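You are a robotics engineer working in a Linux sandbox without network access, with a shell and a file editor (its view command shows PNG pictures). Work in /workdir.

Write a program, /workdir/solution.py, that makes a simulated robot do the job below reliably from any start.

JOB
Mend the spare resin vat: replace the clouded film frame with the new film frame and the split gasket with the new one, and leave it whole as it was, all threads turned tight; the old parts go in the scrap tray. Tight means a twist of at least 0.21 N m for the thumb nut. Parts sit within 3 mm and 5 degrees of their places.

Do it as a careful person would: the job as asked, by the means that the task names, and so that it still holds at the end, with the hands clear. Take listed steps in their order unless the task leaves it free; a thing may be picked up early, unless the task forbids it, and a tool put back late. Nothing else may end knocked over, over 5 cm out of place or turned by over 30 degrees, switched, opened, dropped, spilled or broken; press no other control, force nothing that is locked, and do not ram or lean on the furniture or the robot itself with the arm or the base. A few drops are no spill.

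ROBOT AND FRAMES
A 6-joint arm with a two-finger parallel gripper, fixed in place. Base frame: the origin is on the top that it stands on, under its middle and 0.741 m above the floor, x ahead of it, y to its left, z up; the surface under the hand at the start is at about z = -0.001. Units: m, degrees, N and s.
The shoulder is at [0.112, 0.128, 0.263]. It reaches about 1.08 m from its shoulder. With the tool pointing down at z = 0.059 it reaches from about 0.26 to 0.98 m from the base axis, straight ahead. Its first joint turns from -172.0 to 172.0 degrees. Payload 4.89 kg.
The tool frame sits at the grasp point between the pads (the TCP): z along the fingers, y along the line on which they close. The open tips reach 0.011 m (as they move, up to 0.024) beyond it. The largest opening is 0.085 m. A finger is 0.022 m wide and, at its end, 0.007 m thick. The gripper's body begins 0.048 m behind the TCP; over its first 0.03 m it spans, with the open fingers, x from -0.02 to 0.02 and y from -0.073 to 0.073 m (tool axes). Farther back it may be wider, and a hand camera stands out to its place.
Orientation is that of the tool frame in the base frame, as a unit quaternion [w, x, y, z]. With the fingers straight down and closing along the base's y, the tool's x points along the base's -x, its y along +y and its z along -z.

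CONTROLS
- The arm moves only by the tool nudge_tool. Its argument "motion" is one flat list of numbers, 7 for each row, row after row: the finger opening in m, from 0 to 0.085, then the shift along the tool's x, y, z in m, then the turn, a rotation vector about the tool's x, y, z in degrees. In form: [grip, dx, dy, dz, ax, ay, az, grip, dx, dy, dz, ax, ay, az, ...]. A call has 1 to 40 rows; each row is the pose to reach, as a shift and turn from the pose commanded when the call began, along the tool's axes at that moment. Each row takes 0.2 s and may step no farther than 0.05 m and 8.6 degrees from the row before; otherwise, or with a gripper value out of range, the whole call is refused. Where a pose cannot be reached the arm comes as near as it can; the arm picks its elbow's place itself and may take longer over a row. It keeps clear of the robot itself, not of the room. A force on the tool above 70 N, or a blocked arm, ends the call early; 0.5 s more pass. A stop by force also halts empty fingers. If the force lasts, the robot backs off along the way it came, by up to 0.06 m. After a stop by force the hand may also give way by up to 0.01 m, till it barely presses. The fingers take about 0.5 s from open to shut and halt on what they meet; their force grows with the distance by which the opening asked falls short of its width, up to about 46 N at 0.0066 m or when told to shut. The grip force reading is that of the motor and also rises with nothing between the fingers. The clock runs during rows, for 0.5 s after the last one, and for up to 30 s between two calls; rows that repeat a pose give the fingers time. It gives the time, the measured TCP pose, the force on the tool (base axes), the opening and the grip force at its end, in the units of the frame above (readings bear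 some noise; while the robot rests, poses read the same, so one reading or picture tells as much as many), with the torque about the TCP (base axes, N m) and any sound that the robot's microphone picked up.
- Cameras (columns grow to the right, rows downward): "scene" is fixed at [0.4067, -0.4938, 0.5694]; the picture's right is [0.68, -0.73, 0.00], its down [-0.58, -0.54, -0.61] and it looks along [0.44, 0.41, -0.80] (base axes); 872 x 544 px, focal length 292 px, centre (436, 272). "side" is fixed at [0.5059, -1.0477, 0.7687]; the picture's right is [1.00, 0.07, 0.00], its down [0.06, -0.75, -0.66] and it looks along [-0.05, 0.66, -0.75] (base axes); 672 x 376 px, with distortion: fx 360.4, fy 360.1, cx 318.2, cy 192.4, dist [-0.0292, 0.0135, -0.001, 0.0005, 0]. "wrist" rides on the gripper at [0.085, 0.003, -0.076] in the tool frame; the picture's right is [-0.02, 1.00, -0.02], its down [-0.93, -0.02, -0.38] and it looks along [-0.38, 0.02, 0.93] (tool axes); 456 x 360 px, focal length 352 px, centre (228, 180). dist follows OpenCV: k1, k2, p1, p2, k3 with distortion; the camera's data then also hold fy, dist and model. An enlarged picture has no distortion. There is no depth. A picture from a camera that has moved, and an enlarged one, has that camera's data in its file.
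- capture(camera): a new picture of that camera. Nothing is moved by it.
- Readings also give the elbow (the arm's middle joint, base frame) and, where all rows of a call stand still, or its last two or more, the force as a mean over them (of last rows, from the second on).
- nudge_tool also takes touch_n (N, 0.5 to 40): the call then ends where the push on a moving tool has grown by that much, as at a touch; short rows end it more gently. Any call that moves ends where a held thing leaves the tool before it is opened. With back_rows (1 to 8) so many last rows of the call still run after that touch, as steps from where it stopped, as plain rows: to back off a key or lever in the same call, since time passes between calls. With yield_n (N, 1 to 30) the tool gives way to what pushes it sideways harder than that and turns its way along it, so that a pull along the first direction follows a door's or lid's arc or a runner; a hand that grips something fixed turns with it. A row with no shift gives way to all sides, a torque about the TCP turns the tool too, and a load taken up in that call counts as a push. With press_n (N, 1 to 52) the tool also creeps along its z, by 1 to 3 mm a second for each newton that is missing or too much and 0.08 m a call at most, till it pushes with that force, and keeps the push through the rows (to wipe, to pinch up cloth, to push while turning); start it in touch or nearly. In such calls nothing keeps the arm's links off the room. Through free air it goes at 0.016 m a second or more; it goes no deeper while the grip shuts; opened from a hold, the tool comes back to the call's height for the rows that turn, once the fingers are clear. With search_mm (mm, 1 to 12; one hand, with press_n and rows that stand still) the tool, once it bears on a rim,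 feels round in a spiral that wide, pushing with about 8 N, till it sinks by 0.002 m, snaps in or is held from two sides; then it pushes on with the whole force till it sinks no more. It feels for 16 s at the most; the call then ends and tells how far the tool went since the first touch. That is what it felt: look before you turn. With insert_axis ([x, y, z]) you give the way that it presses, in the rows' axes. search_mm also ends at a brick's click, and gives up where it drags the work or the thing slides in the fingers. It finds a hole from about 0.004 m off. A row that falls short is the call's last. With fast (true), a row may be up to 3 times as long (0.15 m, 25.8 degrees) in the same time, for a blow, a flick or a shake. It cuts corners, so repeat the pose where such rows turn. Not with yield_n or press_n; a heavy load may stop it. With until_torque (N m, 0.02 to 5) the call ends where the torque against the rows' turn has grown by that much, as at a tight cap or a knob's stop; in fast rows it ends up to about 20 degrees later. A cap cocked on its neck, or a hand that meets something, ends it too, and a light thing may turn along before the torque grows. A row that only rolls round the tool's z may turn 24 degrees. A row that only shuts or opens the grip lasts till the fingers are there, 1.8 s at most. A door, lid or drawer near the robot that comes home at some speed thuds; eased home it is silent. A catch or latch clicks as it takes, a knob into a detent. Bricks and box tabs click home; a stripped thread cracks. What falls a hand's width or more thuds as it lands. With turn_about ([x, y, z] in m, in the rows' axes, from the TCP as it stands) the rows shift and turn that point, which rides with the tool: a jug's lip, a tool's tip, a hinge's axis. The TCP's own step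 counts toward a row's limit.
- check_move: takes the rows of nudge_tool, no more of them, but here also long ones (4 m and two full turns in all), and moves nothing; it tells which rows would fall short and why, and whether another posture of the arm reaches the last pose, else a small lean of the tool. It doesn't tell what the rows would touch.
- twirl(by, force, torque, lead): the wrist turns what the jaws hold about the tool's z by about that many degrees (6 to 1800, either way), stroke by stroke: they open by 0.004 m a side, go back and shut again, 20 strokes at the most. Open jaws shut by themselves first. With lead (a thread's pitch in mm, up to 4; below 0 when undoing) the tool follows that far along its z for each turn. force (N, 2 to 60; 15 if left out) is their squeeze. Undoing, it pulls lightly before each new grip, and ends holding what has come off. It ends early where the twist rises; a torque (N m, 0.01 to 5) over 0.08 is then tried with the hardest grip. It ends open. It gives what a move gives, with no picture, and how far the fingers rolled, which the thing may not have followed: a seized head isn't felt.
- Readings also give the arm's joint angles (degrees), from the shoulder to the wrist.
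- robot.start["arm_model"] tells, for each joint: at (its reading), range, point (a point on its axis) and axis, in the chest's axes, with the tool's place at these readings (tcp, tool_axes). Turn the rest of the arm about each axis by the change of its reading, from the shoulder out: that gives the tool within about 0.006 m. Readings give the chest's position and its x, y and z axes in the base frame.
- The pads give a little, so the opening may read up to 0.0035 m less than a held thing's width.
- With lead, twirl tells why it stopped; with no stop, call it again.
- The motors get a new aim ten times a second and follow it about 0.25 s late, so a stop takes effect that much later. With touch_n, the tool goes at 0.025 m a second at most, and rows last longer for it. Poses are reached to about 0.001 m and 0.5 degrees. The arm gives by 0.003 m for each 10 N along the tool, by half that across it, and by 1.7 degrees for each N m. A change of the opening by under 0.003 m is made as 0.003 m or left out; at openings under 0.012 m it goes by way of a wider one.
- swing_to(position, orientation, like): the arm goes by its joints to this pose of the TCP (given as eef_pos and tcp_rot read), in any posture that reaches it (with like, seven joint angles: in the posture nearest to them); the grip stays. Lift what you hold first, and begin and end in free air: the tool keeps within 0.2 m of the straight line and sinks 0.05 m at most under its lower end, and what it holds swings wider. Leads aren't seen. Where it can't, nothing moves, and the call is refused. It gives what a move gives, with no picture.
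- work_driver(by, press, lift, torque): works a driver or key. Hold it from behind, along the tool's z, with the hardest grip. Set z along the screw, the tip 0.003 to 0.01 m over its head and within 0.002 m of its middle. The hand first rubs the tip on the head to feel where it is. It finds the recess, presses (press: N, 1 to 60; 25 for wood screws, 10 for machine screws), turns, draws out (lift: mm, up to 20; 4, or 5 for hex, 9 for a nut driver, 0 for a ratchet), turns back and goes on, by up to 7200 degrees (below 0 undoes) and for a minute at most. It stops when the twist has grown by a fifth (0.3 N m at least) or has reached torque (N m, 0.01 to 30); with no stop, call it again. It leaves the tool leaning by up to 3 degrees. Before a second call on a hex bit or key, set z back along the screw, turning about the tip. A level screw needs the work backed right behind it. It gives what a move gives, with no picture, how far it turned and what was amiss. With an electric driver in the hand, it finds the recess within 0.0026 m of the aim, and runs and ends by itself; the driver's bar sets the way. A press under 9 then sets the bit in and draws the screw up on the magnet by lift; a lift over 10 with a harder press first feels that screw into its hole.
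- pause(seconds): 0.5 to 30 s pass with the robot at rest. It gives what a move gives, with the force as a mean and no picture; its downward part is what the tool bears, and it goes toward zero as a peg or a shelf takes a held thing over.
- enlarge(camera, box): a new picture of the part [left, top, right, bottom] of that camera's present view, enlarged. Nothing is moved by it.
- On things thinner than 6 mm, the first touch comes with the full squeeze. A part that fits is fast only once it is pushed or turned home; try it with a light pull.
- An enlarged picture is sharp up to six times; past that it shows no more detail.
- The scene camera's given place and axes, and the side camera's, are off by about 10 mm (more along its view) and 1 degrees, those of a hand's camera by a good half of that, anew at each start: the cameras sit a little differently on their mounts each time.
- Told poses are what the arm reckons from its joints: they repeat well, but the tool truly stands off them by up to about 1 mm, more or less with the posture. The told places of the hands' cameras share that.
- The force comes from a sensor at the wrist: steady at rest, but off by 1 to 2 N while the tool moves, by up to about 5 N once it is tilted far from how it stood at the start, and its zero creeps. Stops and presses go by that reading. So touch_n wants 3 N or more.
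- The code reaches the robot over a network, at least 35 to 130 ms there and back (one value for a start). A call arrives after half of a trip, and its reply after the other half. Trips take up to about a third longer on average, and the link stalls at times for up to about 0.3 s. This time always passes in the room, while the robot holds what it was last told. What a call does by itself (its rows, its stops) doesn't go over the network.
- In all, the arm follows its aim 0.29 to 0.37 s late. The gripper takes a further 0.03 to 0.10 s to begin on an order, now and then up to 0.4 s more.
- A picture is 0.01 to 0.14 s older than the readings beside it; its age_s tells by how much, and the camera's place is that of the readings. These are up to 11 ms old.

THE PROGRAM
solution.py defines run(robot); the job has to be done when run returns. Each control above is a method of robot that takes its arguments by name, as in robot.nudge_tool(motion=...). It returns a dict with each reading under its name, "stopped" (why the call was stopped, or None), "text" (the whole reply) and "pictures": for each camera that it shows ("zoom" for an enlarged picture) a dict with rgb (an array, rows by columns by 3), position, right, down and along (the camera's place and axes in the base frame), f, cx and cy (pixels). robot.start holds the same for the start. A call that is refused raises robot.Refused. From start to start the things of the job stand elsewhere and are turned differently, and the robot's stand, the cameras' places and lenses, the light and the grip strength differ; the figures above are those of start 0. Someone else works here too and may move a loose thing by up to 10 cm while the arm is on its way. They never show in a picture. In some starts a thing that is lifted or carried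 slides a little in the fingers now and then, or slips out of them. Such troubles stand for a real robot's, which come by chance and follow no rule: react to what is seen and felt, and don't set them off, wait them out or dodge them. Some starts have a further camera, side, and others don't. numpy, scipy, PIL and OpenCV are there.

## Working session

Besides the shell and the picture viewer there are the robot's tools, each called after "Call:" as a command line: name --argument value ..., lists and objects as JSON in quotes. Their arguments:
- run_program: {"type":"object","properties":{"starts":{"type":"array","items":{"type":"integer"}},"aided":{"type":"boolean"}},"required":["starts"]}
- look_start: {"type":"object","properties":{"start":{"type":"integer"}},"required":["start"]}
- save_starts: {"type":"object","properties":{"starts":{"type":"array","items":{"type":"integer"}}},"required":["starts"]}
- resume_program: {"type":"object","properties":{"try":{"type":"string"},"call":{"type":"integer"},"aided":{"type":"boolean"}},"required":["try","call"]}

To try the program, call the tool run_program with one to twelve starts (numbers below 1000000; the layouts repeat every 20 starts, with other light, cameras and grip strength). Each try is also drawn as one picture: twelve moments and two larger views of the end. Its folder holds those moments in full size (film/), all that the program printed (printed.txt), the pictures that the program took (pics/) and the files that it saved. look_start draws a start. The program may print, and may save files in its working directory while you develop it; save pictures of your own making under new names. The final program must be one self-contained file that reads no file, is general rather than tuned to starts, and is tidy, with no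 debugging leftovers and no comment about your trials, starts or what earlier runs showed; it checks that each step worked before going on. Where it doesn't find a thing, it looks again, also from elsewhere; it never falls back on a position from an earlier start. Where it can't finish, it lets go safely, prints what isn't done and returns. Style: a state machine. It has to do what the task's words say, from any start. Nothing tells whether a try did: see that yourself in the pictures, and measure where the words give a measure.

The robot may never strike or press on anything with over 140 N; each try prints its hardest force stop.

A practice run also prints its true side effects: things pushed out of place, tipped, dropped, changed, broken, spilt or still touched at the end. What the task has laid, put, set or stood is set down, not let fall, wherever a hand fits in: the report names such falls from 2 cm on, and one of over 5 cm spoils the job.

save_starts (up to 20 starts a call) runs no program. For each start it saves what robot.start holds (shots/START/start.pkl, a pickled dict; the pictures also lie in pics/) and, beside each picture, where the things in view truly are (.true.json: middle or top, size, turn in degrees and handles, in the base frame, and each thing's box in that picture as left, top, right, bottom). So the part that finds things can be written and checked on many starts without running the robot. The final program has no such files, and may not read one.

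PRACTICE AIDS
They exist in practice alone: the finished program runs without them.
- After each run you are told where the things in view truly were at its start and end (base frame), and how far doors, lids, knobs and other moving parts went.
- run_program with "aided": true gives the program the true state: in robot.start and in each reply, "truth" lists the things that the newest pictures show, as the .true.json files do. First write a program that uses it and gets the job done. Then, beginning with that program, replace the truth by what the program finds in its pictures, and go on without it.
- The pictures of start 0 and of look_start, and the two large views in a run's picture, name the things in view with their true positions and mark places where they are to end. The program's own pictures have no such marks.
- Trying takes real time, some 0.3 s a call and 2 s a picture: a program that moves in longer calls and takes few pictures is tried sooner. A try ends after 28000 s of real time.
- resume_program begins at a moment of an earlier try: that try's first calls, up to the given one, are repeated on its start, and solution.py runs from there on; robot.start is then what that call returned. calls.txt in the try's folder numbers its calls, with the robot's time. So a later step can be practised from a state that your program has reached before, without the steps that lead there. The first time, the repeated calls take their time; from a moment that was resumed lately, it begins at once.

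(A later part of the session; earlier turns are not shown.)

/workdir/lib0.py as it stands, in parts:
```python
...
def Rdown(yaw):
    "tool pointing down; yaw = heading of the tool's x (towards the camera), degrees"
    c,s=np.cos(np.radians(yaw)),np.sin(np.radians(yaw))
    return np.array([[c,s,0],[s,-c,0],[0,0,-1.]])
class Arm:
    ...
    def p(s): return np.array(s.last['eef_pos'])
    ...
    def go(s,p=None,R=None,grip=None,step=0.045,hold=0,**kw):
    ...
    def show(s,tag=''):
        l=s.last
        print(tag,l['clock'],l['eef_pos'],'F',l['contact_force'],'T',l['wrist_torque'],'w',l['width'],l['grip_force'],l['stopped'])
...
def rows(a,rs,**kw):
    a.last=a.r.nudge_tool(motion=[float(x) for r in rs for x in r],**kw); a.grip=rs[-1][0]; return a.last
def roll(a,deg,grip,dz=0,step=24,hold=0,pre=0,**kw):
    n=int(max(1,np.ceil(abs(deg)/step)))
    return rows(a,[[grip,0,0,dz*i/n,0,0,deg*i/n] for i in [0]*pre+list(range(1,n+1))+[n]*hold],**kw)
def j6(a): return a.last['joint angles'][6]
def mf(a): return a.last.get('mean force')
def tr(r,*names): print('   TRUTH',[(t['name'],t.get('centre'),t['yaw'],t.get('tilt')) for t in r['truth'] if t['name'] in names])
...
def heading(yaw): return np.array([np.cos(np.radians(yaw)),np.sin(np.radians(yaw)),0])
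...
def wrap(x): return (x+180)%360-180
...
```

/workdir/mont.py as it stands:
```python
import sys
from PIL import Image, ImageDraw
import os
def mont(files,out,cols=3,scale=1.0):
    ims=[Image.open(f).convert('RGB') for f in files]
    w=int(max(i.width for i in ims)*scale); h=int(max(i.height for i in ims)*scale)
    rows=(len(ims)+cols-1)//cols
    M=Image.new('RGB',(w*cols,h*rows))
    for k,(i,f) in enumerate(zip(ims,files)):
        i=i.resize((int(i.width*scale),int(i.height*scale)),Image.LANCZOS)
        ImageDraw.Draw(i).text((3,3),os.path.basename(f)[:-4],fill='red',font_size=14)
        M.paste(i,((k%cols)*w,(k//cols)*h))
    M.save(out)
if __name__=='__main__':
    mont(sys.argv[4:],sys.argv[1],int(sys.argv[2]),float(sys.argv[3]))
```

View /workdir/tmp/all_a.png

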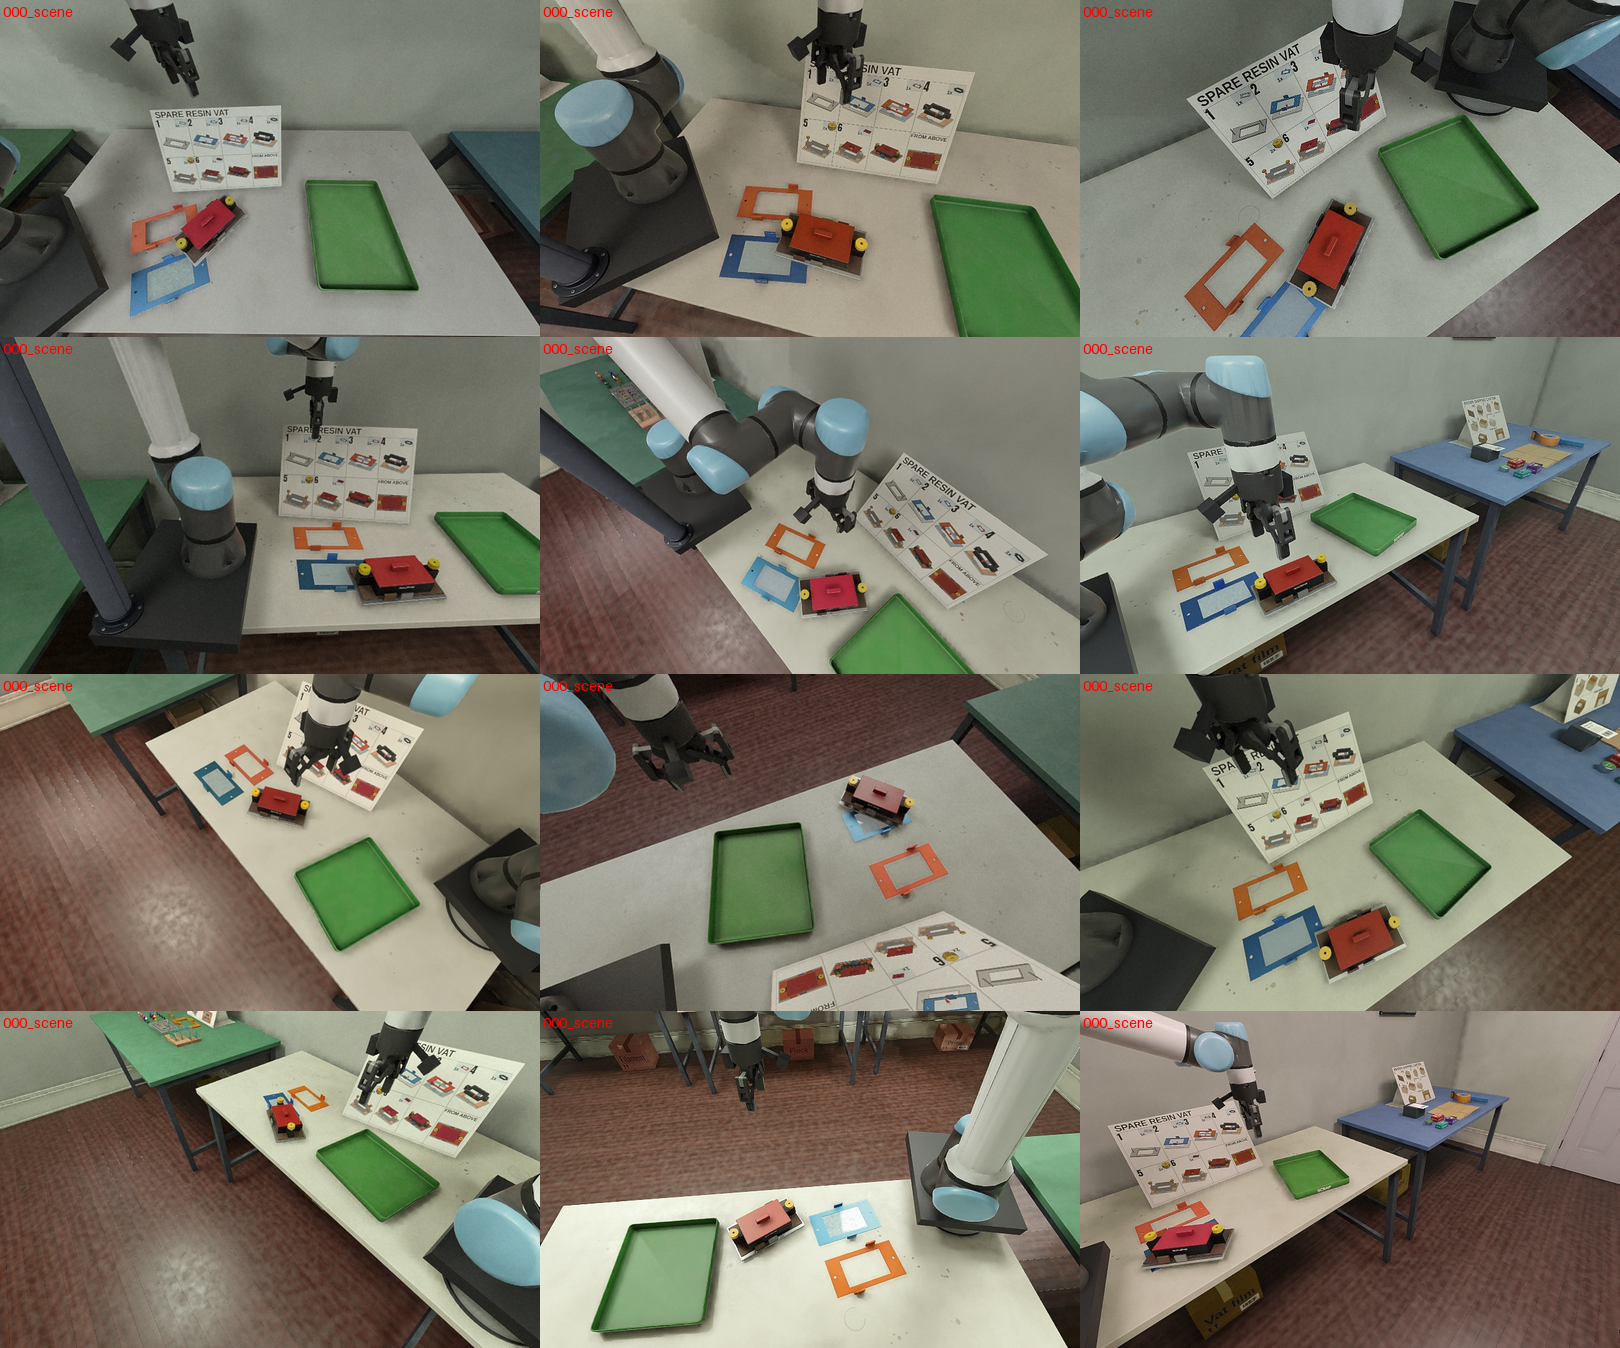

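View /workdir/tmp/all_b.png

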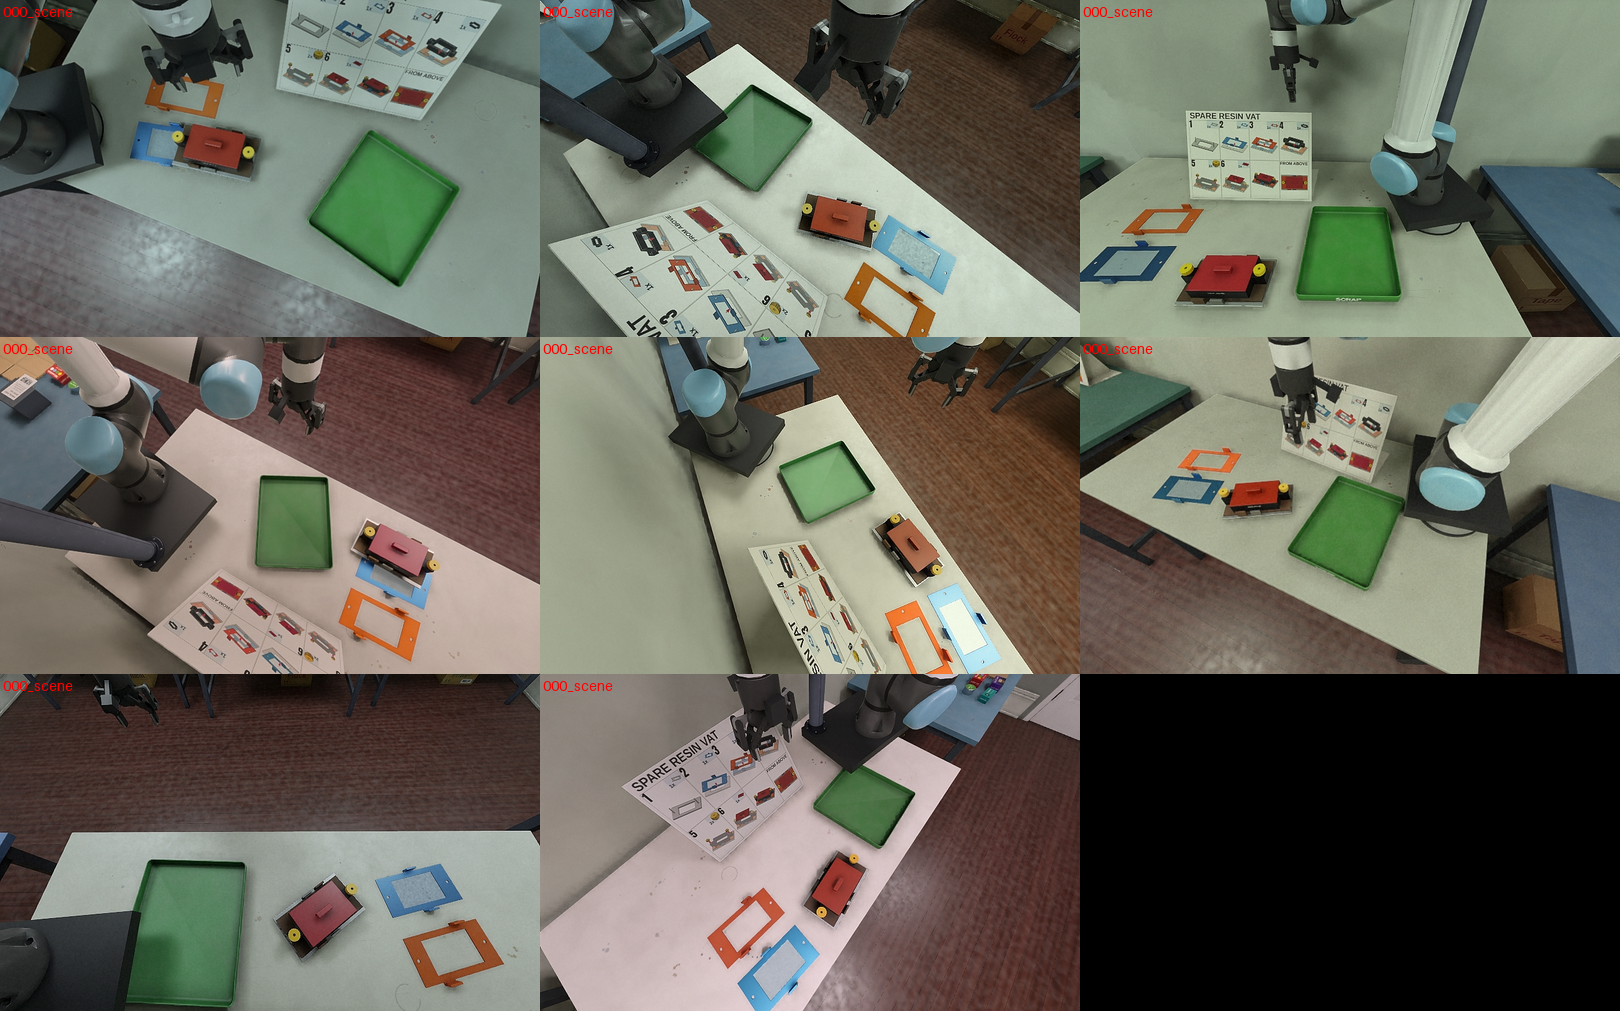

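```bash
cd /workdir && tail -5 runs/007_start10/calls.txt | cut -c1-200; echo; tail -30 runs/008_start10/calls.txt | cut -c1-160; tail -30 runs/008_start10/printed.txt | cut -c1-260; ls runs/008_start10 runs/008_start10/pics | head -80
```

```text
129 250.2 s capture
130 252.6 s nudge_tool
131 252.7 s capture
132 254.8 s nudge_tool
133 254.9 s capture

166 303.2 s nudge_tool
167 304.4 s nudge_tool
168 304.5 s capture
169 306.6 s nudge_tool
170 307.8 s nudge_tool
171 309.9 s nudge_tool
172 312.0 s nudge_tool
173 314.8 s nudge_tool
174 314.9 s capture
175 317.0 s nudge_tool
176 318.2 s nudge_tool
177 319.7 s nudge_tool
178 320.8 s nudge_tool
179 321.9 s nudge_tool
180 324.7 s nudge_tool
181 324.8 s capture
182 326.9 s nudge_tool
183 327.0 s capture
184 328.6 s nudge_tool
185 328.7 s enlarge
186 332.4 s nudge_tool
187 332.5 s capture
188 335.9 s nudge_tool
189 337.0 s nudge_tool
190 338.5 s nudge_tool
191 340.1 s nudge_tool
192 341.6 s nudge_tool
193 343.6 s nudge_tool
194 345.1 s nudge_tool
195 346.3 s nudge_tool
[1, 0] 1 [  1.5   0.2 -61.1] [-3.5  0.5  0.8] [0.04, 0.04, 0.06]
[1, 0] 1 [  1.5   0.1 -61.2] [-4.   0.7  0.7] [0.07, -0.01, 0.05]
[1, 0] -1 [ -0.4  -0.2 -60.7] [0.6 0.2 0.3] [-0.01, 0.01, -0.04]
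[1, 0] -1 [ -0.8  -0.3 -60.2] [ 4.1 -1.3  0.5] [-0.06, 0.02, -0.03]
[1, 0] -1 [ -0.9  -0.4 -60.5] [ 4.6 -1.4  0.8] [0.0, 0.01, -0.05]
[0, 1] 1 [ -0.1   0.4 -61.2] [ 1.4 -2.1  0.2] [-0.02, -0.02, -0.06]
[0, 1] 1 [ -0.1   0.5 -61.1] [-0.5 -4.   0.6] [-0.06, -0.02, -0.04]
[0, 1] 1 [  0.1   1.6 -60.7] [-0.3 -5.6  0.4] [-0.01, -0.08, 0.04]
[0, 1] -1 [  0.4  -0.7 -60.7] [-0.3  1.   0. ] [0.05, 0.02, 0.03]
[0, 1] -1 [  0.4  -0.8 -60.7] [ 1.   4.5 -1.1] [0.08, 0.01, 0.02]
[0, 1] -1 [  0.3  -1.  -60.8] [-0.7  6.8 -1.2] [0.07, 0.13, -0.02]
lift [-0.21, -0.11, -0.24] 289.5 [0.5839, 0.2234, 0.1007] F [-0.2, -0.2, -0.4] T [0.03, -0.01, 0.0] w 0.0047 41.1 None
   TRUTH [('split gasket', [0.589, 0.156, 0.081], 39.0, 0)]
down 294.4 [0.8445, 0.2984, 0.056] F [0.4, 0.3, 0.4] T [-0.03, 0.08, -0.01] w 0.0047 40.7 stopped in row 4: the force on the tool changed by as much as was asked; the commanded pose now lies on the row's line, as far along as the tool got
   TRUTH [('vat carrier', [0.589, 0.156, 0.028], 39.0, 0), ('split gasket', [0.817, 0.236, 0.025], 11.0, 8)]
[0.1, -0.05, 0.49]
free 303.2 [0.5544, 0.1994, 0.1197] F [0.1, -0.1, 0.4] T [-0.01, 0.01, 0.01] w 0.0205 0.2 None
at tab 306.6 [0.5538, 0.1991, 0.038] F [-0.2, 0.0, 0.6] T [-0.03, -0.01, 0.02] w 0.0205 0.0 None
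gripped 307.8 [0.5538, 0.1992, 0.0381] F [-0.2, 0.0, 0.7] T [0.0, 0.0, 0.01] w 0.0047 40.6 None
lift [-0.13, 0.11, -0.66] 309.9 [0.5536, 0.1993, 0.0479] F [-0.2, 0.2, -0.7] T [-0.01, 0.03, -0.01] w 0.0047 41.5 None
lift [-0.01, 0.0, -1.06] 312.0 [0.5538, 0.1993, 0.0579] F [-0.2, -0.2, -1.1] T [0.04, 0.03, 0.01] w 0.0047 41.0 None
lift [0.04, 0.0, -1.09] 314.8 [0.5538, 0.1997, 0.0983] F [0.1, 0.0, -1.1] T [0.02, 0.08, -0.01] w 0.0047 41.5 None
   TRUTH [('clouded film frame', [0.589, 0.156, 0.079], 39.0, 0)]
down 319.7 [0.8443, 0.2985, 0.0552] F [-1.4, -0.1, 6.2] T [-0.01, 0.17, -0.01] w 0.0047 41.0 stopped in row 4: the force on the tool changed by as much as was asked; the commanded pose now lies on the row's line, as far along as the tool got
   TRUTH [('vat carrier', [0.589, 0.156, 0.028], 39.0, 0), ('split gasket', [0.817, 0.236, 0.025], 11.0, 8)]
[0.03, 0.48, 0.44]
stud 337.0 [0.5197, 0.0994, 0.0602] F [0.1, 0.6, 0.7] T [-0.04, 0.08, 0.04] w 0.0058 42.0 None
lift [1.77, 1.63, -5.52] 338.5 [0.5197, 0.0997, 0.0621] F [1.9, 1.7, -5.8] T [0.01, 0.08, 0.02] w 0.0058 43.2 None
lift [1.54, 1.57, -5.68] 340.1 [0.5205, 0.0991, 0.0664] F [1.3, 1.3, -5.5] T [0.05, 0.03, 0.02] w 0.0058 42.2 None
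lift [1.84, 1.64, -6.0] 341.6 [0.52, 0.0993, 0.0702] F [1.2, 0.9, -5.6] T [0.0, 0.09, -0.04] w 0.0058 43.3 None
runs/008_start10:
calls.txt
film
film.png
pics
printed.txt
solution.py

runs/008_start10/pics:
167_wrist.json
167_wrist.png
170_wrist.json
170_wrist.png
194_wrist.json
194_wrist.png
202_wrist.json
202_wrist.png
205_wrist.json
205_wrist.png
212_wrist.json
212_wrist.png
219_wrist.json
219_wrist.png
222_wrist.json
222_wrist.png
224_zoom.json
224_zoom.png
226_wrist.json
226_wrist.png
```

```bash
cd /workdir && sed -n '/^def run/,$p' runs/007_start10/solution.py; sed -n '/^def run/,$p' runs/008_start10/solution.py; python3 mont.py tmp/m.png 4 1 runs/008_start10/pics/*.png
```

```text
def run(robot):
    a=Arm(robot); a.grip=0
    R=Rdown(39+180)
    roll(a,-43-j6(a),0)
    a.go([0.62,0.33,0.11],R)
    a.go([0.62,0.33,0.034],R)
    a.go([0.62,0.33,0.02],R,step=0.002,touch_n=4); a.show('down')
    a.go(grip=0.04)
    a.go([0.62,0.33,0.12],R)
    a.go([0.659,0.211,0.12],R)
    a.go([0.659,0.211,0.077],R)
    unscrew(a,robot)
    a.go(a.p+[0,0,0.03],step=0.005)
    roll(a,-43-j6(a),0)
    a.go([0.63,0.39,0.11],R)
    a.go([0.63,0.39,0.034],R)
    a.go([0.63,0.39,0.02],R,step=0.002,touch_n=4); a.show('down')
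    a.go(grip=0.04)
    a.go([0.63,0.39,0.12],R)
    c=np.array([0.589,0.155,0]); u=np.array([np.cos(np.radians(39)),np.sin(np.radians(39)),0]); v=np.array([-u[1],u[0],0]); z=np.array([0,0,1.])
    a.grip=0.085
    tr(look(a,robot,c+0.03*z,39+90,0.25,22),'thumb nut','vat carrier')
    g=c+v*0.042
    a.go(g+z*0.1,R,0.024,hold=3); print(mf(a)); a.show('free')
    a.go(g+z*0.056,R,step=0.005,touch_n=5); a.show('at wall')
    a.go(grip=0.0); a.show('gripped')
    robot.capture(camera='wrist')
    for k in range(6):
        rows(a,[[0,0,0,-0.002*i,0,0,0] for i in (1,2,3,4,5,5,5)]); a.show(f'lift {mf(a)}')
    tr(robot.capture(camera='wrist'),'vat body','vat carrier')
    robot.enlarge(camera='scene',box=[290,270,440,400])
    g2=np.array([0.841,0.317,0])+v*0.12
    a.go(g2+z*0.12,R)
    a.go(g2+z*0.05,R)
    a.go(g2+z*0.03,R,step=0.002,touch_n=6); a.show('down')
    a.go(grip=0.03)
    a.go(g2+z*0.12,R)
    a.grip=0.085
    tr(look(a,robot,g2-v*0.042+0.03*z,39+90,0.22,22),'vat body','vat carrier')
    tr(look(a,robot,c+0.02*z,39+90,0.22,22),'split gasket','vat carrier')
    look(a,robot,c+0.02*z,39+90,0.25,-20)
def run(robot):
    a=Arm(robot)
    R=Rdown(39+180)
    c=np.array([0.589,0.1555,0]); u=np.array([np.cos(np.radians(39)),np.sin(np.radians(39)),0]); v=np.array([-u[1],u[0],0]); z=np.array([0,0,1.])
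    for name,off,zz,dy in (('split gasket',0.039,0.041,-0.06),('clouded film frame',0,0.038,0.06)):
        g=c+v*0.056+u*off
        a.go(g+z*0.12,R,0.02,hold=3); print(mf(a)); a.show('free')
        a.go(g+z*0.07,R)
        robot.capture(camera='wrist')
        a.go(g+z*zz,R,step=0.005,touch_n=5); a.show('at tab')
        a.go(grip=0.0); a.show('gripped')
        for k in range(2):
            rows(a,[[0,0,0,-0.002*i,0,0,0] for i in (1,2,3,4,5,5,5)]); a.show(f'lift {mf(a)}')
        if off:
          for ax in ([1,0],[0,1]):
            for sg in (1,-1):
                d=np.array(ax)*sg*0.001
                for k in range(3):
                    rows(a,[[0,*d,0,0,0,0]]*3); print(ax,sg,np.round(R.T@(a.p-g)*1000,1),np.round(R.T@mf(a),1),a.last['wrist_torque'])
                rows(a,[[0,*(-3*d),0,0,0,0]])
        rows(a,[[0,0,0,-0.005*i,0,0,0] for i in (1,2,3,4,5,6,7,8,8,8)]); a.show(f'lift {mf(a)}')
        tr(robot.capture(camera='wrist'),name)
        R2=Rdown(191); v2=np.array([-np.sin(np.radians(11)),np.cos(np.radians(11)),0])
        g2=np.array([0.841,0.317,0])+v2*(-0.075+0.056) if off else np.array([0.42,-0.0,0])
        if not off: g2=np.array([0.841,0.317,0])+v2*(-0.075+0.056)
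        a.go(g2+z*0.12,R2)
        a.go(g2+z*0.06,R2)
        a.go(g2+z*0.02,R2,step=0.003,touch_n=3); a.show('down')
        a.go(grip=0.02)
        a.go(g2+z*0.12,R2)
        a.grip=0.085
        tr(look(a,robot,c+0.02*z,39+90,0.22,22),'split gasket','vat carrier')
    look(a,robot,c+0.02*z,39+90,0.25,-20)
    look(a,robot,c+0.04*z+u*0.089,39+90,0.25,-20,[171,135,285,225])
    # weigh the carrier by one stud
    g=c-u*0.089
    a.go(g+z*0.12,R,0.02,hold=3); print(mf(a))
    robot.capture(camera='wrist')
    a.go(g+z*0.06,R,step=0.005,touch_n=5)
    a.go(grip=0.0); a.show('stud')
    for k in range(3):
        rows(a,[[0,0,0,-0.002*i,0,0,0] for i in (1,2,2,2)]); a.show(f'lift {mf(a)}')
    rows(a,[[0,0,0,0.002*i,0,0,0] for i in (1,2,3,4,5,6)])
    a.go(grip=0.02)
    a.go(g+z*0.12,R)
```

View /workdir/tmp/m.png

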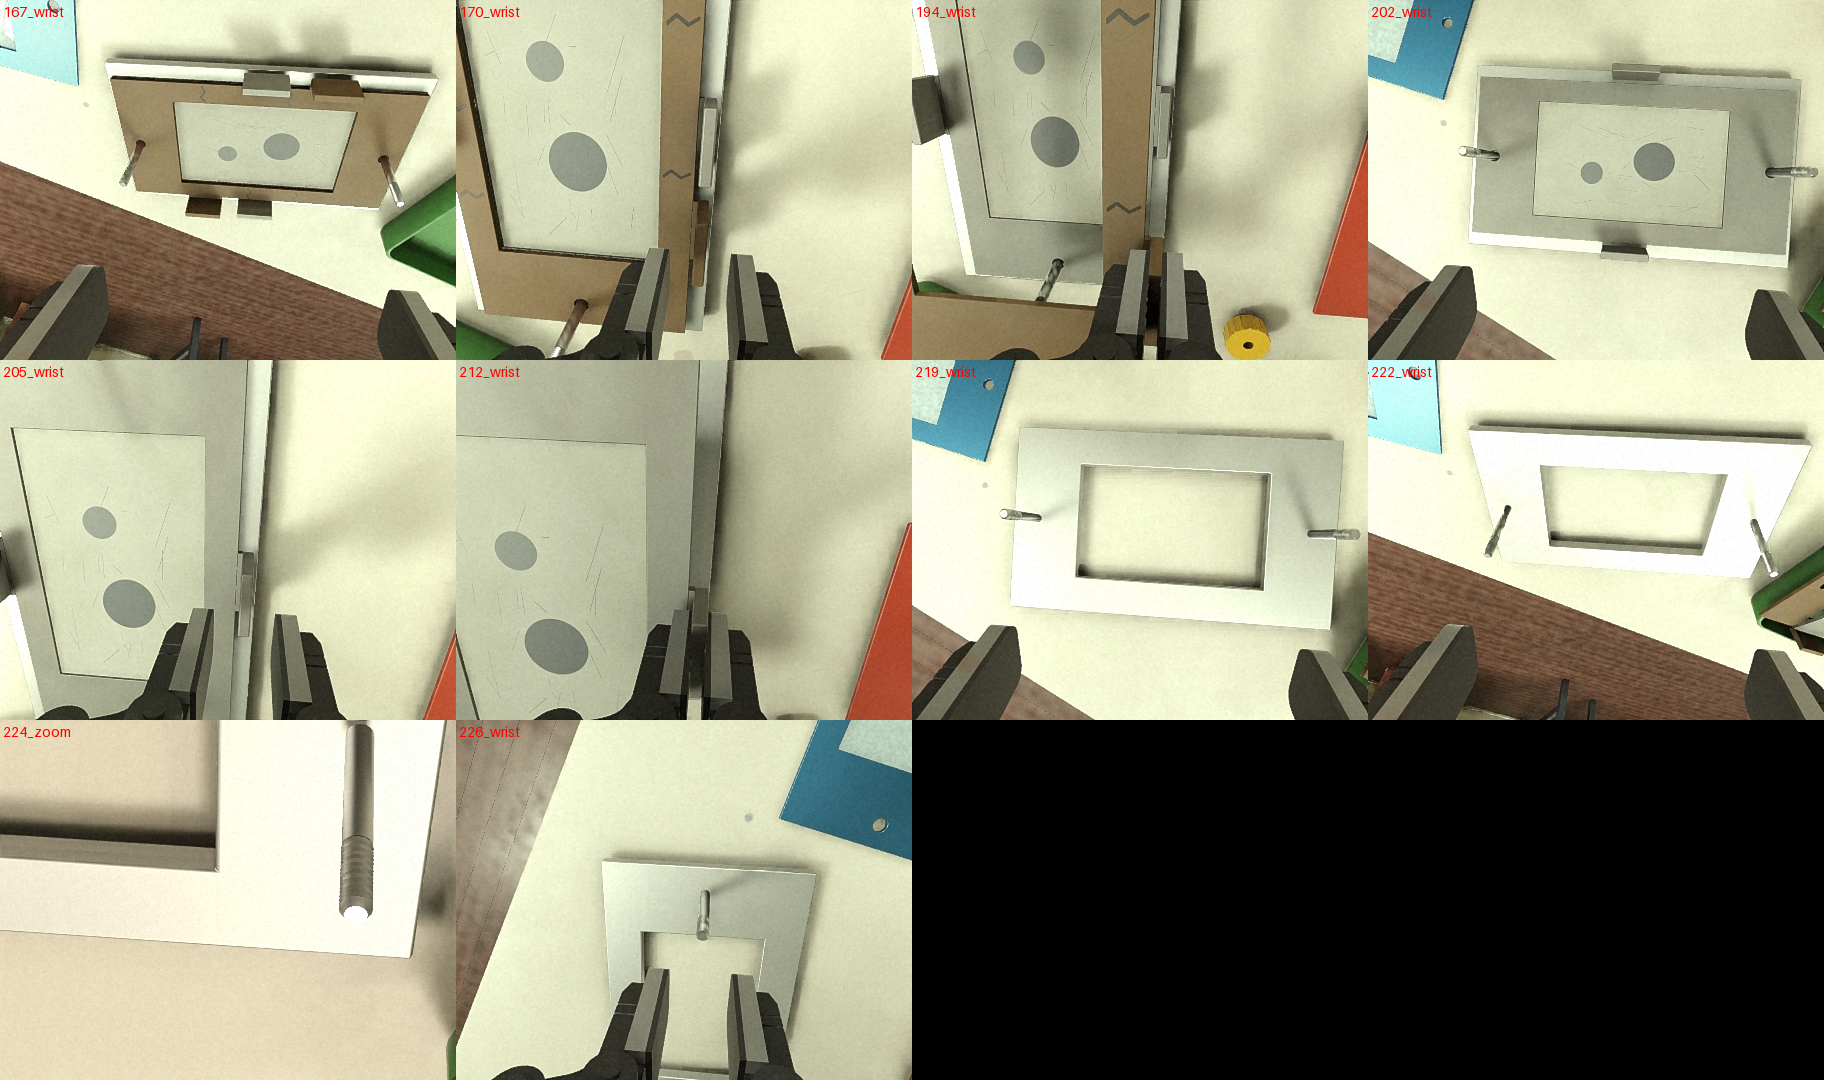

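```bash
cd /workdir && cat lib0.py > solution.py && cat >> solution.py <<'EOF'
def run(robot):
    a=Arm(robot)
    a.go([0.5,0.0,0.3],Rdown(180))
    T={}
    for cam in ('side','scene'):
        for t in robot.capture(camera=cam)['truth']: T[t['name']]=t
    print([(k,t.get('centre'),t['yaw']) for k,t in T.items()])
    c=np.array([0.589,0.1555,0]); u=heading(39); v=heading(129); R=Rdown(39+180)
    for name,off,zz in (('new film frame',0,0.038),('new gasket',0.039,0.041)):
        t=T[name]; y=t['yaw']
        if abs(wrap(y-39))>90: y+=180
        g=np.array(t['centre'])*[1,1,0]+heading(y)*off+heading(y+90)*0.056
        a.go(g+Z*0.15,Rdown(y+180),0.02)
        a.go(g+Z*0.06); a.go(g+Z*0.028,step=0.005,touch_n=5); a.show('at tab')
        a.go(grip=0); a.show('gripped')
        a.go(g+Z*0.12)
        tr(robot.capture(camera='wrist'),name)
        g=c+v*0.056+u*off
        a.go(g+Z*0.12,R); a.go(g+Z*0.095,R,hold=2); a.show(f'above {mf(a)}')
        tr(robot.capture(camera='wrist'),name)
        a.go(g+Z*(zz-0.003),R,step=0.002,touch_n=4); a.show('down')
        tr(robot.capture(camera='wrist'),name,'vat carrier')
        if a.p[2]>zz+0.005:
            rows(a,[[0,0,0,0,0,0,0]]*3,press_n=4,search_mm=4); print(a.last['text'][:300])
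            a.go([a.p[0],a.p[1],zz-0.003],step=0.002,touch_n=4); a.show('down')
        a.go(grip=0.016); a.go(g+Z*0.15)
        tr(robot.capture(camera='wrist'),name,'vat carrier')
    t=T['vat body']; y=t['yaw']
    g=np.array([0.841,0.317,0])+v*0.12
    a.go(g+Z*0.15,R,0.024); a.go(g+Z*0.07); a.go(g+Z*0.04,step=0.005,touch_n=5); a.go(grip=0); a.show('body')
    a.go(g+Z*0.13); g=c+v*0.042
    a.go(g+Z*0.13,R); a.go(g+Z*0.107,R,hold=2); a.show(f'above {mf(a)}')
    tr(robot.capture(camera='wrist'),'vat body')
    a.go(g+Z*0.052,R,step=0.002,touch_n=7); a.show('down')
    tr(robot.capture(camera='wrist'),'vat body','vat carrier')
    if a.p[2]>0.062:
        rows(a,[[0,0,0,0,0,0,0]]*3,press_n=4,search_mm=4); print(a.last['text'][:300])
        a.go([a.p[0],a.p[1],0.052],step=0.002,touch_n=7); a.show('down')
    a.go(grip=0.024); a.go(g+Z*0.15)
    tr(robot.capture(camera='wrist'),'vat body','vat carrier')
    # nut
    g=np.array([0.62,0.33,0])
    a.go(g+Z*0.12,R,0.036); a.go(g+Z*0.05); a.go(g+Z*0.029,step=0.005,touch_n=5); a.go(grip=0); a.show('nut')
    a.go(g+Z*0.12); g=c-u*0.089
    a.go(g+Z*0.12,R); roll(a,-168-j6(a),0)
    a.go(g+Z*0.095,hold=2); a.show(f'above {mf(a)}')
    a.go(g+Z*0.075,step=0.001,touch_n=4); a.show('down')
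    tr(robot.capture(camera='wrist'),'thumb nut','vat carrier')
EOF
```

```text
(no output)
```

Call:
resume_program --try "008_start10" --call 187 --aided true

```text
start 10: the program ran to its end; ended at 429 s after 58 calls; force stops 0; side effects: spare vat nut0 is still touched; picture: runs/013_start10/film.png
truly, at the start (base frame, m): vat carrier middle [0.589, 0.155, 0.028], turned 39.0 degrees; new film frame middle [0.348, 0.106, 0.008], turned 25.0 degrees; new gasket middle [0.285, 0.242, 0.008], turned 25.0 degrees; vat body middle [0.589, 0.155, 0.03], turned 39.0 degrees; dust cover middle [0.589, 0.155, 0.054], turned 39.0 degrees; thumb nut middle [0.52, 0.099, 0.056], turned 39.0 degrees; thumb nut middle [0.659, 0.211, 0.056], turned -10.0 degrees; clouded film frame middle [0.589, 0.155, 0.019], turned 39.0 degrees; split gasket middle [0.589, 0.155, 0.022], turned 39.0 degrees; scrap tray top [0.841, 0.317, 0.002], turned 11.0 degrees
truly, at the end (base frame, m): vat carrier middle [0.588, 0.156, 0.028], turned 39.0 degrees; new film frame middle [0.588, 0.157, 0.019], turned 39.0 degrees; new gasket middle [0.588, 0.156, 0.022], turned 39.0 degrees; vat body middle [0.588, 0.156, 0.03], turned 39.0 degrees; dust cover middle [0.501, 0.341, 0.011], turned 39.0 degrees; thumb nut middle [0.519, 0.1, 0.062], turned -153.0 degrees; thumb nut middle [0.631, 0.39, 0.007], turned 60.0 degrees; clouded film frame middle [0.856, 0.243, 0.033], turned 12.0 degrees; split gasket middle [0.816, 0.236, 0.025], turned 11.0 degrees; scrap tray top [0.841, 0.318, 0.002], turned 11.0 degrees; scrap tray middle [0.841, 0.318, 0.012], turned 11.0 degrees
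s line, as far along as the tool got
   TRUTH [('vat carrier', [0.589, 0.156, 0.028], 39.0, 0), ('new gasket', [0.59, 0.157, 0.069], 39.0, 0)]
clock: 380.0
eef_pos: [0.5826, 0.2233, 0.0417]
tcp_rot: [0.001, -0.334, 0.943, -0.002]
contact_force: [-0.1, -0.8, 3.9]
mean force: [-0.26, 0.14, 1.18]
wrist_torque: [0.1, -0.11, -0.02]
width: 0.0047
grip_force: 41.1
joint angles: [9.6, 34.5, 0.0, 112.9, 147.5, 90.1, -29.4]
elbow: [0.2959, 0.0469, 0
down 381.0 [0.5823, 0.2234, 0.0417] F [0.5, 0.2, 0.9] T [0.06, -0.02, 0.01] w 0.0047 41.0 stopped in row 2: the force on the tool changed by as much as was asked; the commanded pose now lies on the row's line, as far along as the tool got
   TRUTH [('vat carrier', [0.589, 0.156, 0.028], 39.0, 0), ('new gasket', [0.588, 0.156, 0.022], 39.0, 0)]
body 390.8 [0.7653, 0.4099, 0.04] F [-0.3, 0.3, 0.5] T [0.05, 0.1, 0.01] w 0.0083 43.7 None
above [0.35, -0.05, -3.46] 396.5 [0.5625, 0.1888, 0.1078] F [0.1, -0.1, -3.0] T [0.12, 0.13, 0.02] w 0.0083 43.4 None
   TRUTH [('vat body', [0.59, 0.158, 0.113], 39.0, 1)]
down 401.9 [0.563, 0.1889, 0.0685] F [-0.8, 0.0, -1.2] T [0.16, -0.12, 0.04] w 0.0083 43.2 stopped in row 23: the force on the tool changed by as much as was asked; the commanded pose now lies on the row's line, as far along as the tool got
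   TRUTH [('vat carrier', [0.589, 0.156, 0.028], 39.0, 0), ('vat body', [0.591, 0.158, 0.075], 39.0, 0)]
clock: 408.9
eef_pos: [0.5611, 0.1871, 0.0478]
tcp_rot: [-0.025, -0.329, 0.944, 0.001]
contact_force: [-0.1, -0.9, -1.6]
mean force: [-0.44, 0.07, -1.08]
wrist_torque: [0.13, 0.11, 0.01]
width: 0.0083
grip_force: 43.9
joint angles: [6.2, 31.4, 0.0, 116.3, 144.9, 90.5, -32.2]
elbow: [0.2789, 0.0309, 
down 410.3 [0.5615, 0.1875, 0.0516] F [-0.3, -0.1, -3.6] T [0.1, 0.12, -0.01] w 0.0083 43.9 None
   TRUTH [('vat carrier', [0.588, 0.156, 0.028], 39.0, 0), ('vat body', [0.588, 0.156, 0.03], 39.0, 0)]
nut 418.6 [0.6199, 0.33, 0.029] F [0.1, 0.3, 1.1] T [-0.07, 0.08, 0.01] w 0.0259 44.1 None
above [0.29, 0.1, 0.38] 425.2 [0.5203, 0.0996, 0.0949] F [0.1, 0.0, 0.6] T [-0.04, 0.04, 0.01] w 0.0259 43.9 None
down 428.4 [0.5199, 0.0996, 0.0843] F [0.7, -0.2, -2.1] T [0.0, 0.03, 0.01] w 0.0259 44.0 stopped in row 13: the force on the tool changed by as much as was asked; the commanded pose now lies on the row's line, as far along as the tool got
   TRUTH [('vat carrier', [0.588, 0.156, 0.028], 39.0, 0), ('thumb nut', [0.519, 0.1, 0.062], -153.0, 0), ('thumb nut', [0.631, 0.39, 0.007], 60.0, 0)]
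```

```bash
cd /workdir && head -22 runs/013_start10/printed.txt | cut -c1-230; tail -3 runs/013_start10/calls.txt; python3 mont.py tmp/m.png 4 1 runs/013_start10/pics/*wrist.png
```

```text
[('vat carrier', [0.589, 0.156, 0.028], 39.0), ('new film frame', [0.348, 0.106, 0.008], 25.0), ('new gasket', [0.285, 0.242, 0.008], 25.0), ('vat body', [0.794, 0.378, 0.034], 40.0), ('dust cover', [0.501, 0.341, 0.011], 39.0), (
at tab 339.9 [0.3238, 0.1568, 0.0272] F [0.0, 0.0, 0.6] T [-0.02, 0.04, 0.01] w 0.0205 0.1 None
gripped 341.0 [0.3249, 0.1566, 0.0278] F [0.6, 0.2, 0.4] T [0.02, 0.08, 0.0] w 0.0047 41.0 None
   TRUTH [('new film frame', [0.348, 0.106, 0.101], 25.0, 0)]
above [0.3, 0.22, -0.62] 345.9 [0.5536, 0.1989, 0.0946] F [0.0, 0.0, -0.3] T [0.03, 0.06, 0.01] w 0.0047 41.1 None
   TRUTH [('new film frame', [0.589, 0.156, 0.075], 39.0, 0)]
down 352.9 [0.5532, 0.1993, 0.0379] F [0.2, 0.2, 1.0] T [-0.1, 0.0, 0.02] w 0.0047 40.9 stopped in row 30: the force on the tool changed by as much as was asked; the commanded pose now lies on the row's line, as far along as the t
   TRUTH [('vat carrier', [0.589, 0.156, 0.028], 39.0, 0), ('new film frame', [0.589, 0.156, 0.019], 39.0, 0)]
   TRUTH [('vat carrier', [0.589, 0.156, 0.028], 39.0, 0), ('new film frame', [0.589, 0.156, 0.019], 39.0, 0)]
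at tab 362.9 [0.2962, 0.3092, 0.0284] F [-0.1, 0.1, 0.5] T [-0.04, 0.02, 0.01] w 0.0202 0.0 None
gripped 364.1 [0.2961, 0.3092, 0.0284] F [-0.4, 0.1, 1.0] T [-0.12, 0.04, -0.04] w 0.0047 41.3 None
   TRUTH [('new gasket', [0.286, 0.242, 0.1], 25.0, 0)]
above [0.21, 0.11, -0.19] 369.1 [0.5833, 0.2238, 0.095] F [-0.2, 0.1, 0.0] T [0.01, -0.01, 0.0] w 0.0047 41.0 None
   TRUTH [('new gasket', [0.589, 0.156, 0.075], 39.0, 0)]
down 371.0 [0.5836, 0.2239, 0.0884] F [-0.7, -0.3, 0.1] T [0.0, -0.01, -0.02] w 0.0047 40.2 stopped in row 6: the force on the tool changed by as much as was asked; the commanded pose now lies on the row's line, as far along as th
   TRUTH [('vat carrier', [0.589, 0.156, 0.028], 39.0, 0), ('new gasket', [0.59, 0.157, 0.069], 39.0, 0)]
clock: 380.0
eef_pos: [0.5826, 0.2233, 0.0417]
tcp_rot: [0.001, -0.334, 0.943, -0.002]
contact_force: [-0.1, -0.8, 3.9]
mean force: [-0.26, 0.14, 1.18]
wrist_torque: [0.1, -0.11, -0.02]
243 425.2 s nudge_tool
244 428.4 s nudge_tool
245 428.5 s capture
```

View /workdir/tmp/m.png

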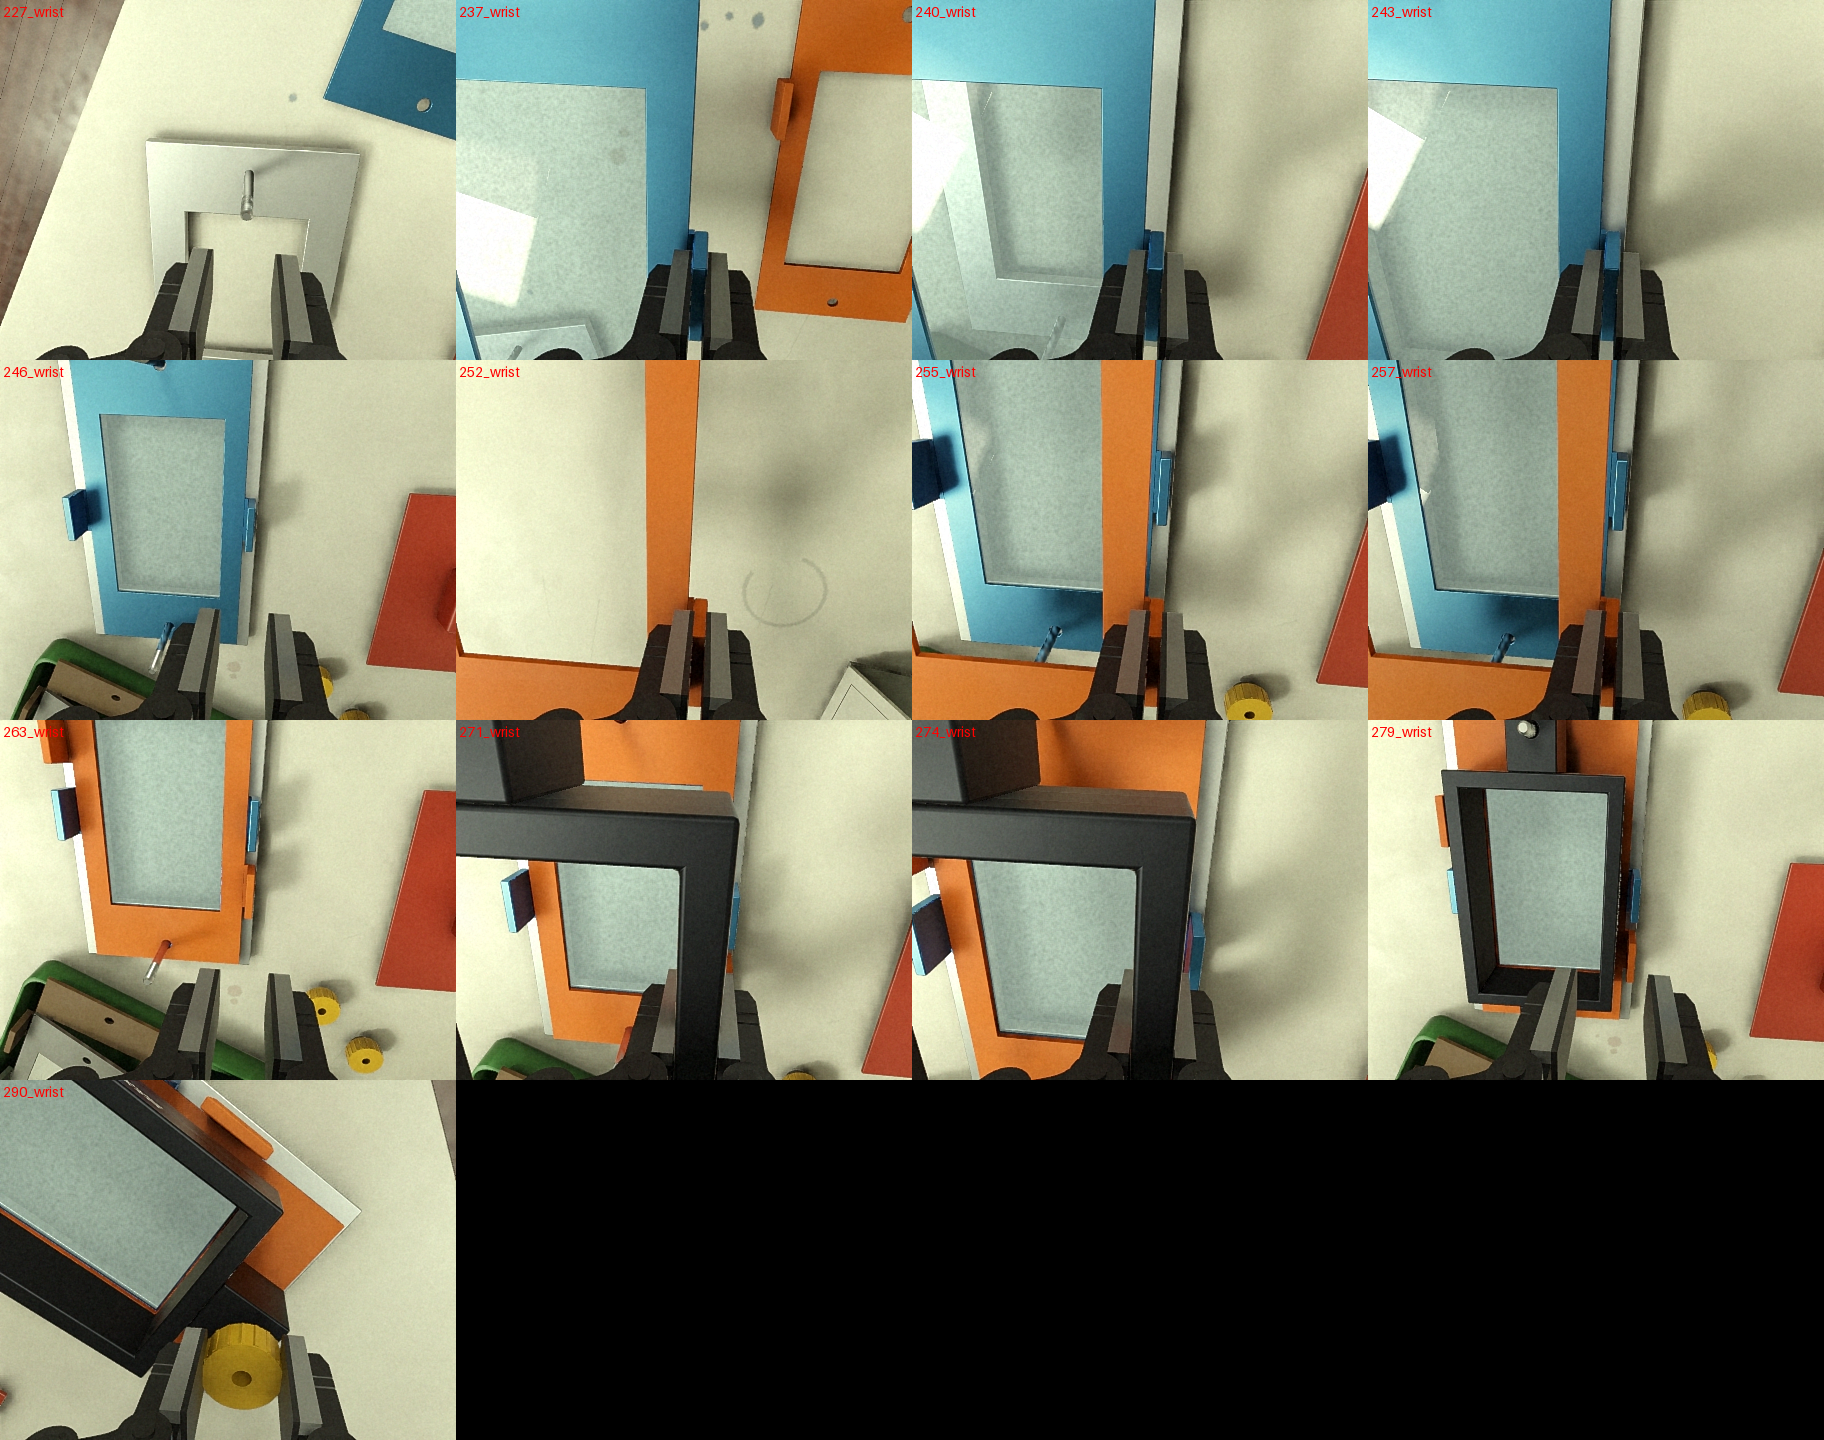

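```bash
cd /workdir && cat lib0.py > solution.py && cat >> solution.py <<'EOF'
def screw(a,robot):
    for k in range(12):
        rows(a,[[0.0,0,0,0,0,0,0]])
        d=168-j6(a)
        roll(a,d,0.0,dz=d/360*0.001,hold=2,until_torque=0.15)
        print(k,j6(a),mf(a),a.last['wrist_torque'],a.last['eef_pos'],a.last['width'],a.last['stopped'])
        if a.last['stopped']: break
        roll(a,-168-j6(a),0.036,pre=1)
    tr(robot.capture(camera='wrist'),'thumb nut','vat carrier')
    roll(a,-100-j6(a),0.036,pre=1)
    rows(a,[[0.0,0,0,0,0,0,0]])
    for k in range(14):
        roll(a,3,0.0,hold=2)
        print(k,j6(a),mf(a),a.last['wrist_torque'],a.last['width'],a.last['stopped'],[x for x in a.last if 'sound' in x])
        tr(robot.capture(camera='wrist'),'thumb nut')
        if abs(a.last['wrist_torque'][2])>0.5: break
    rows(a,[[0.036,0,0,0,0,0,0]])
def run(robot):
    a=Arm(robot); a.grip=0
    screw(a,robot)
    a.go(a.p+Z*0.05)
EOF
```

```text
(no output)
```

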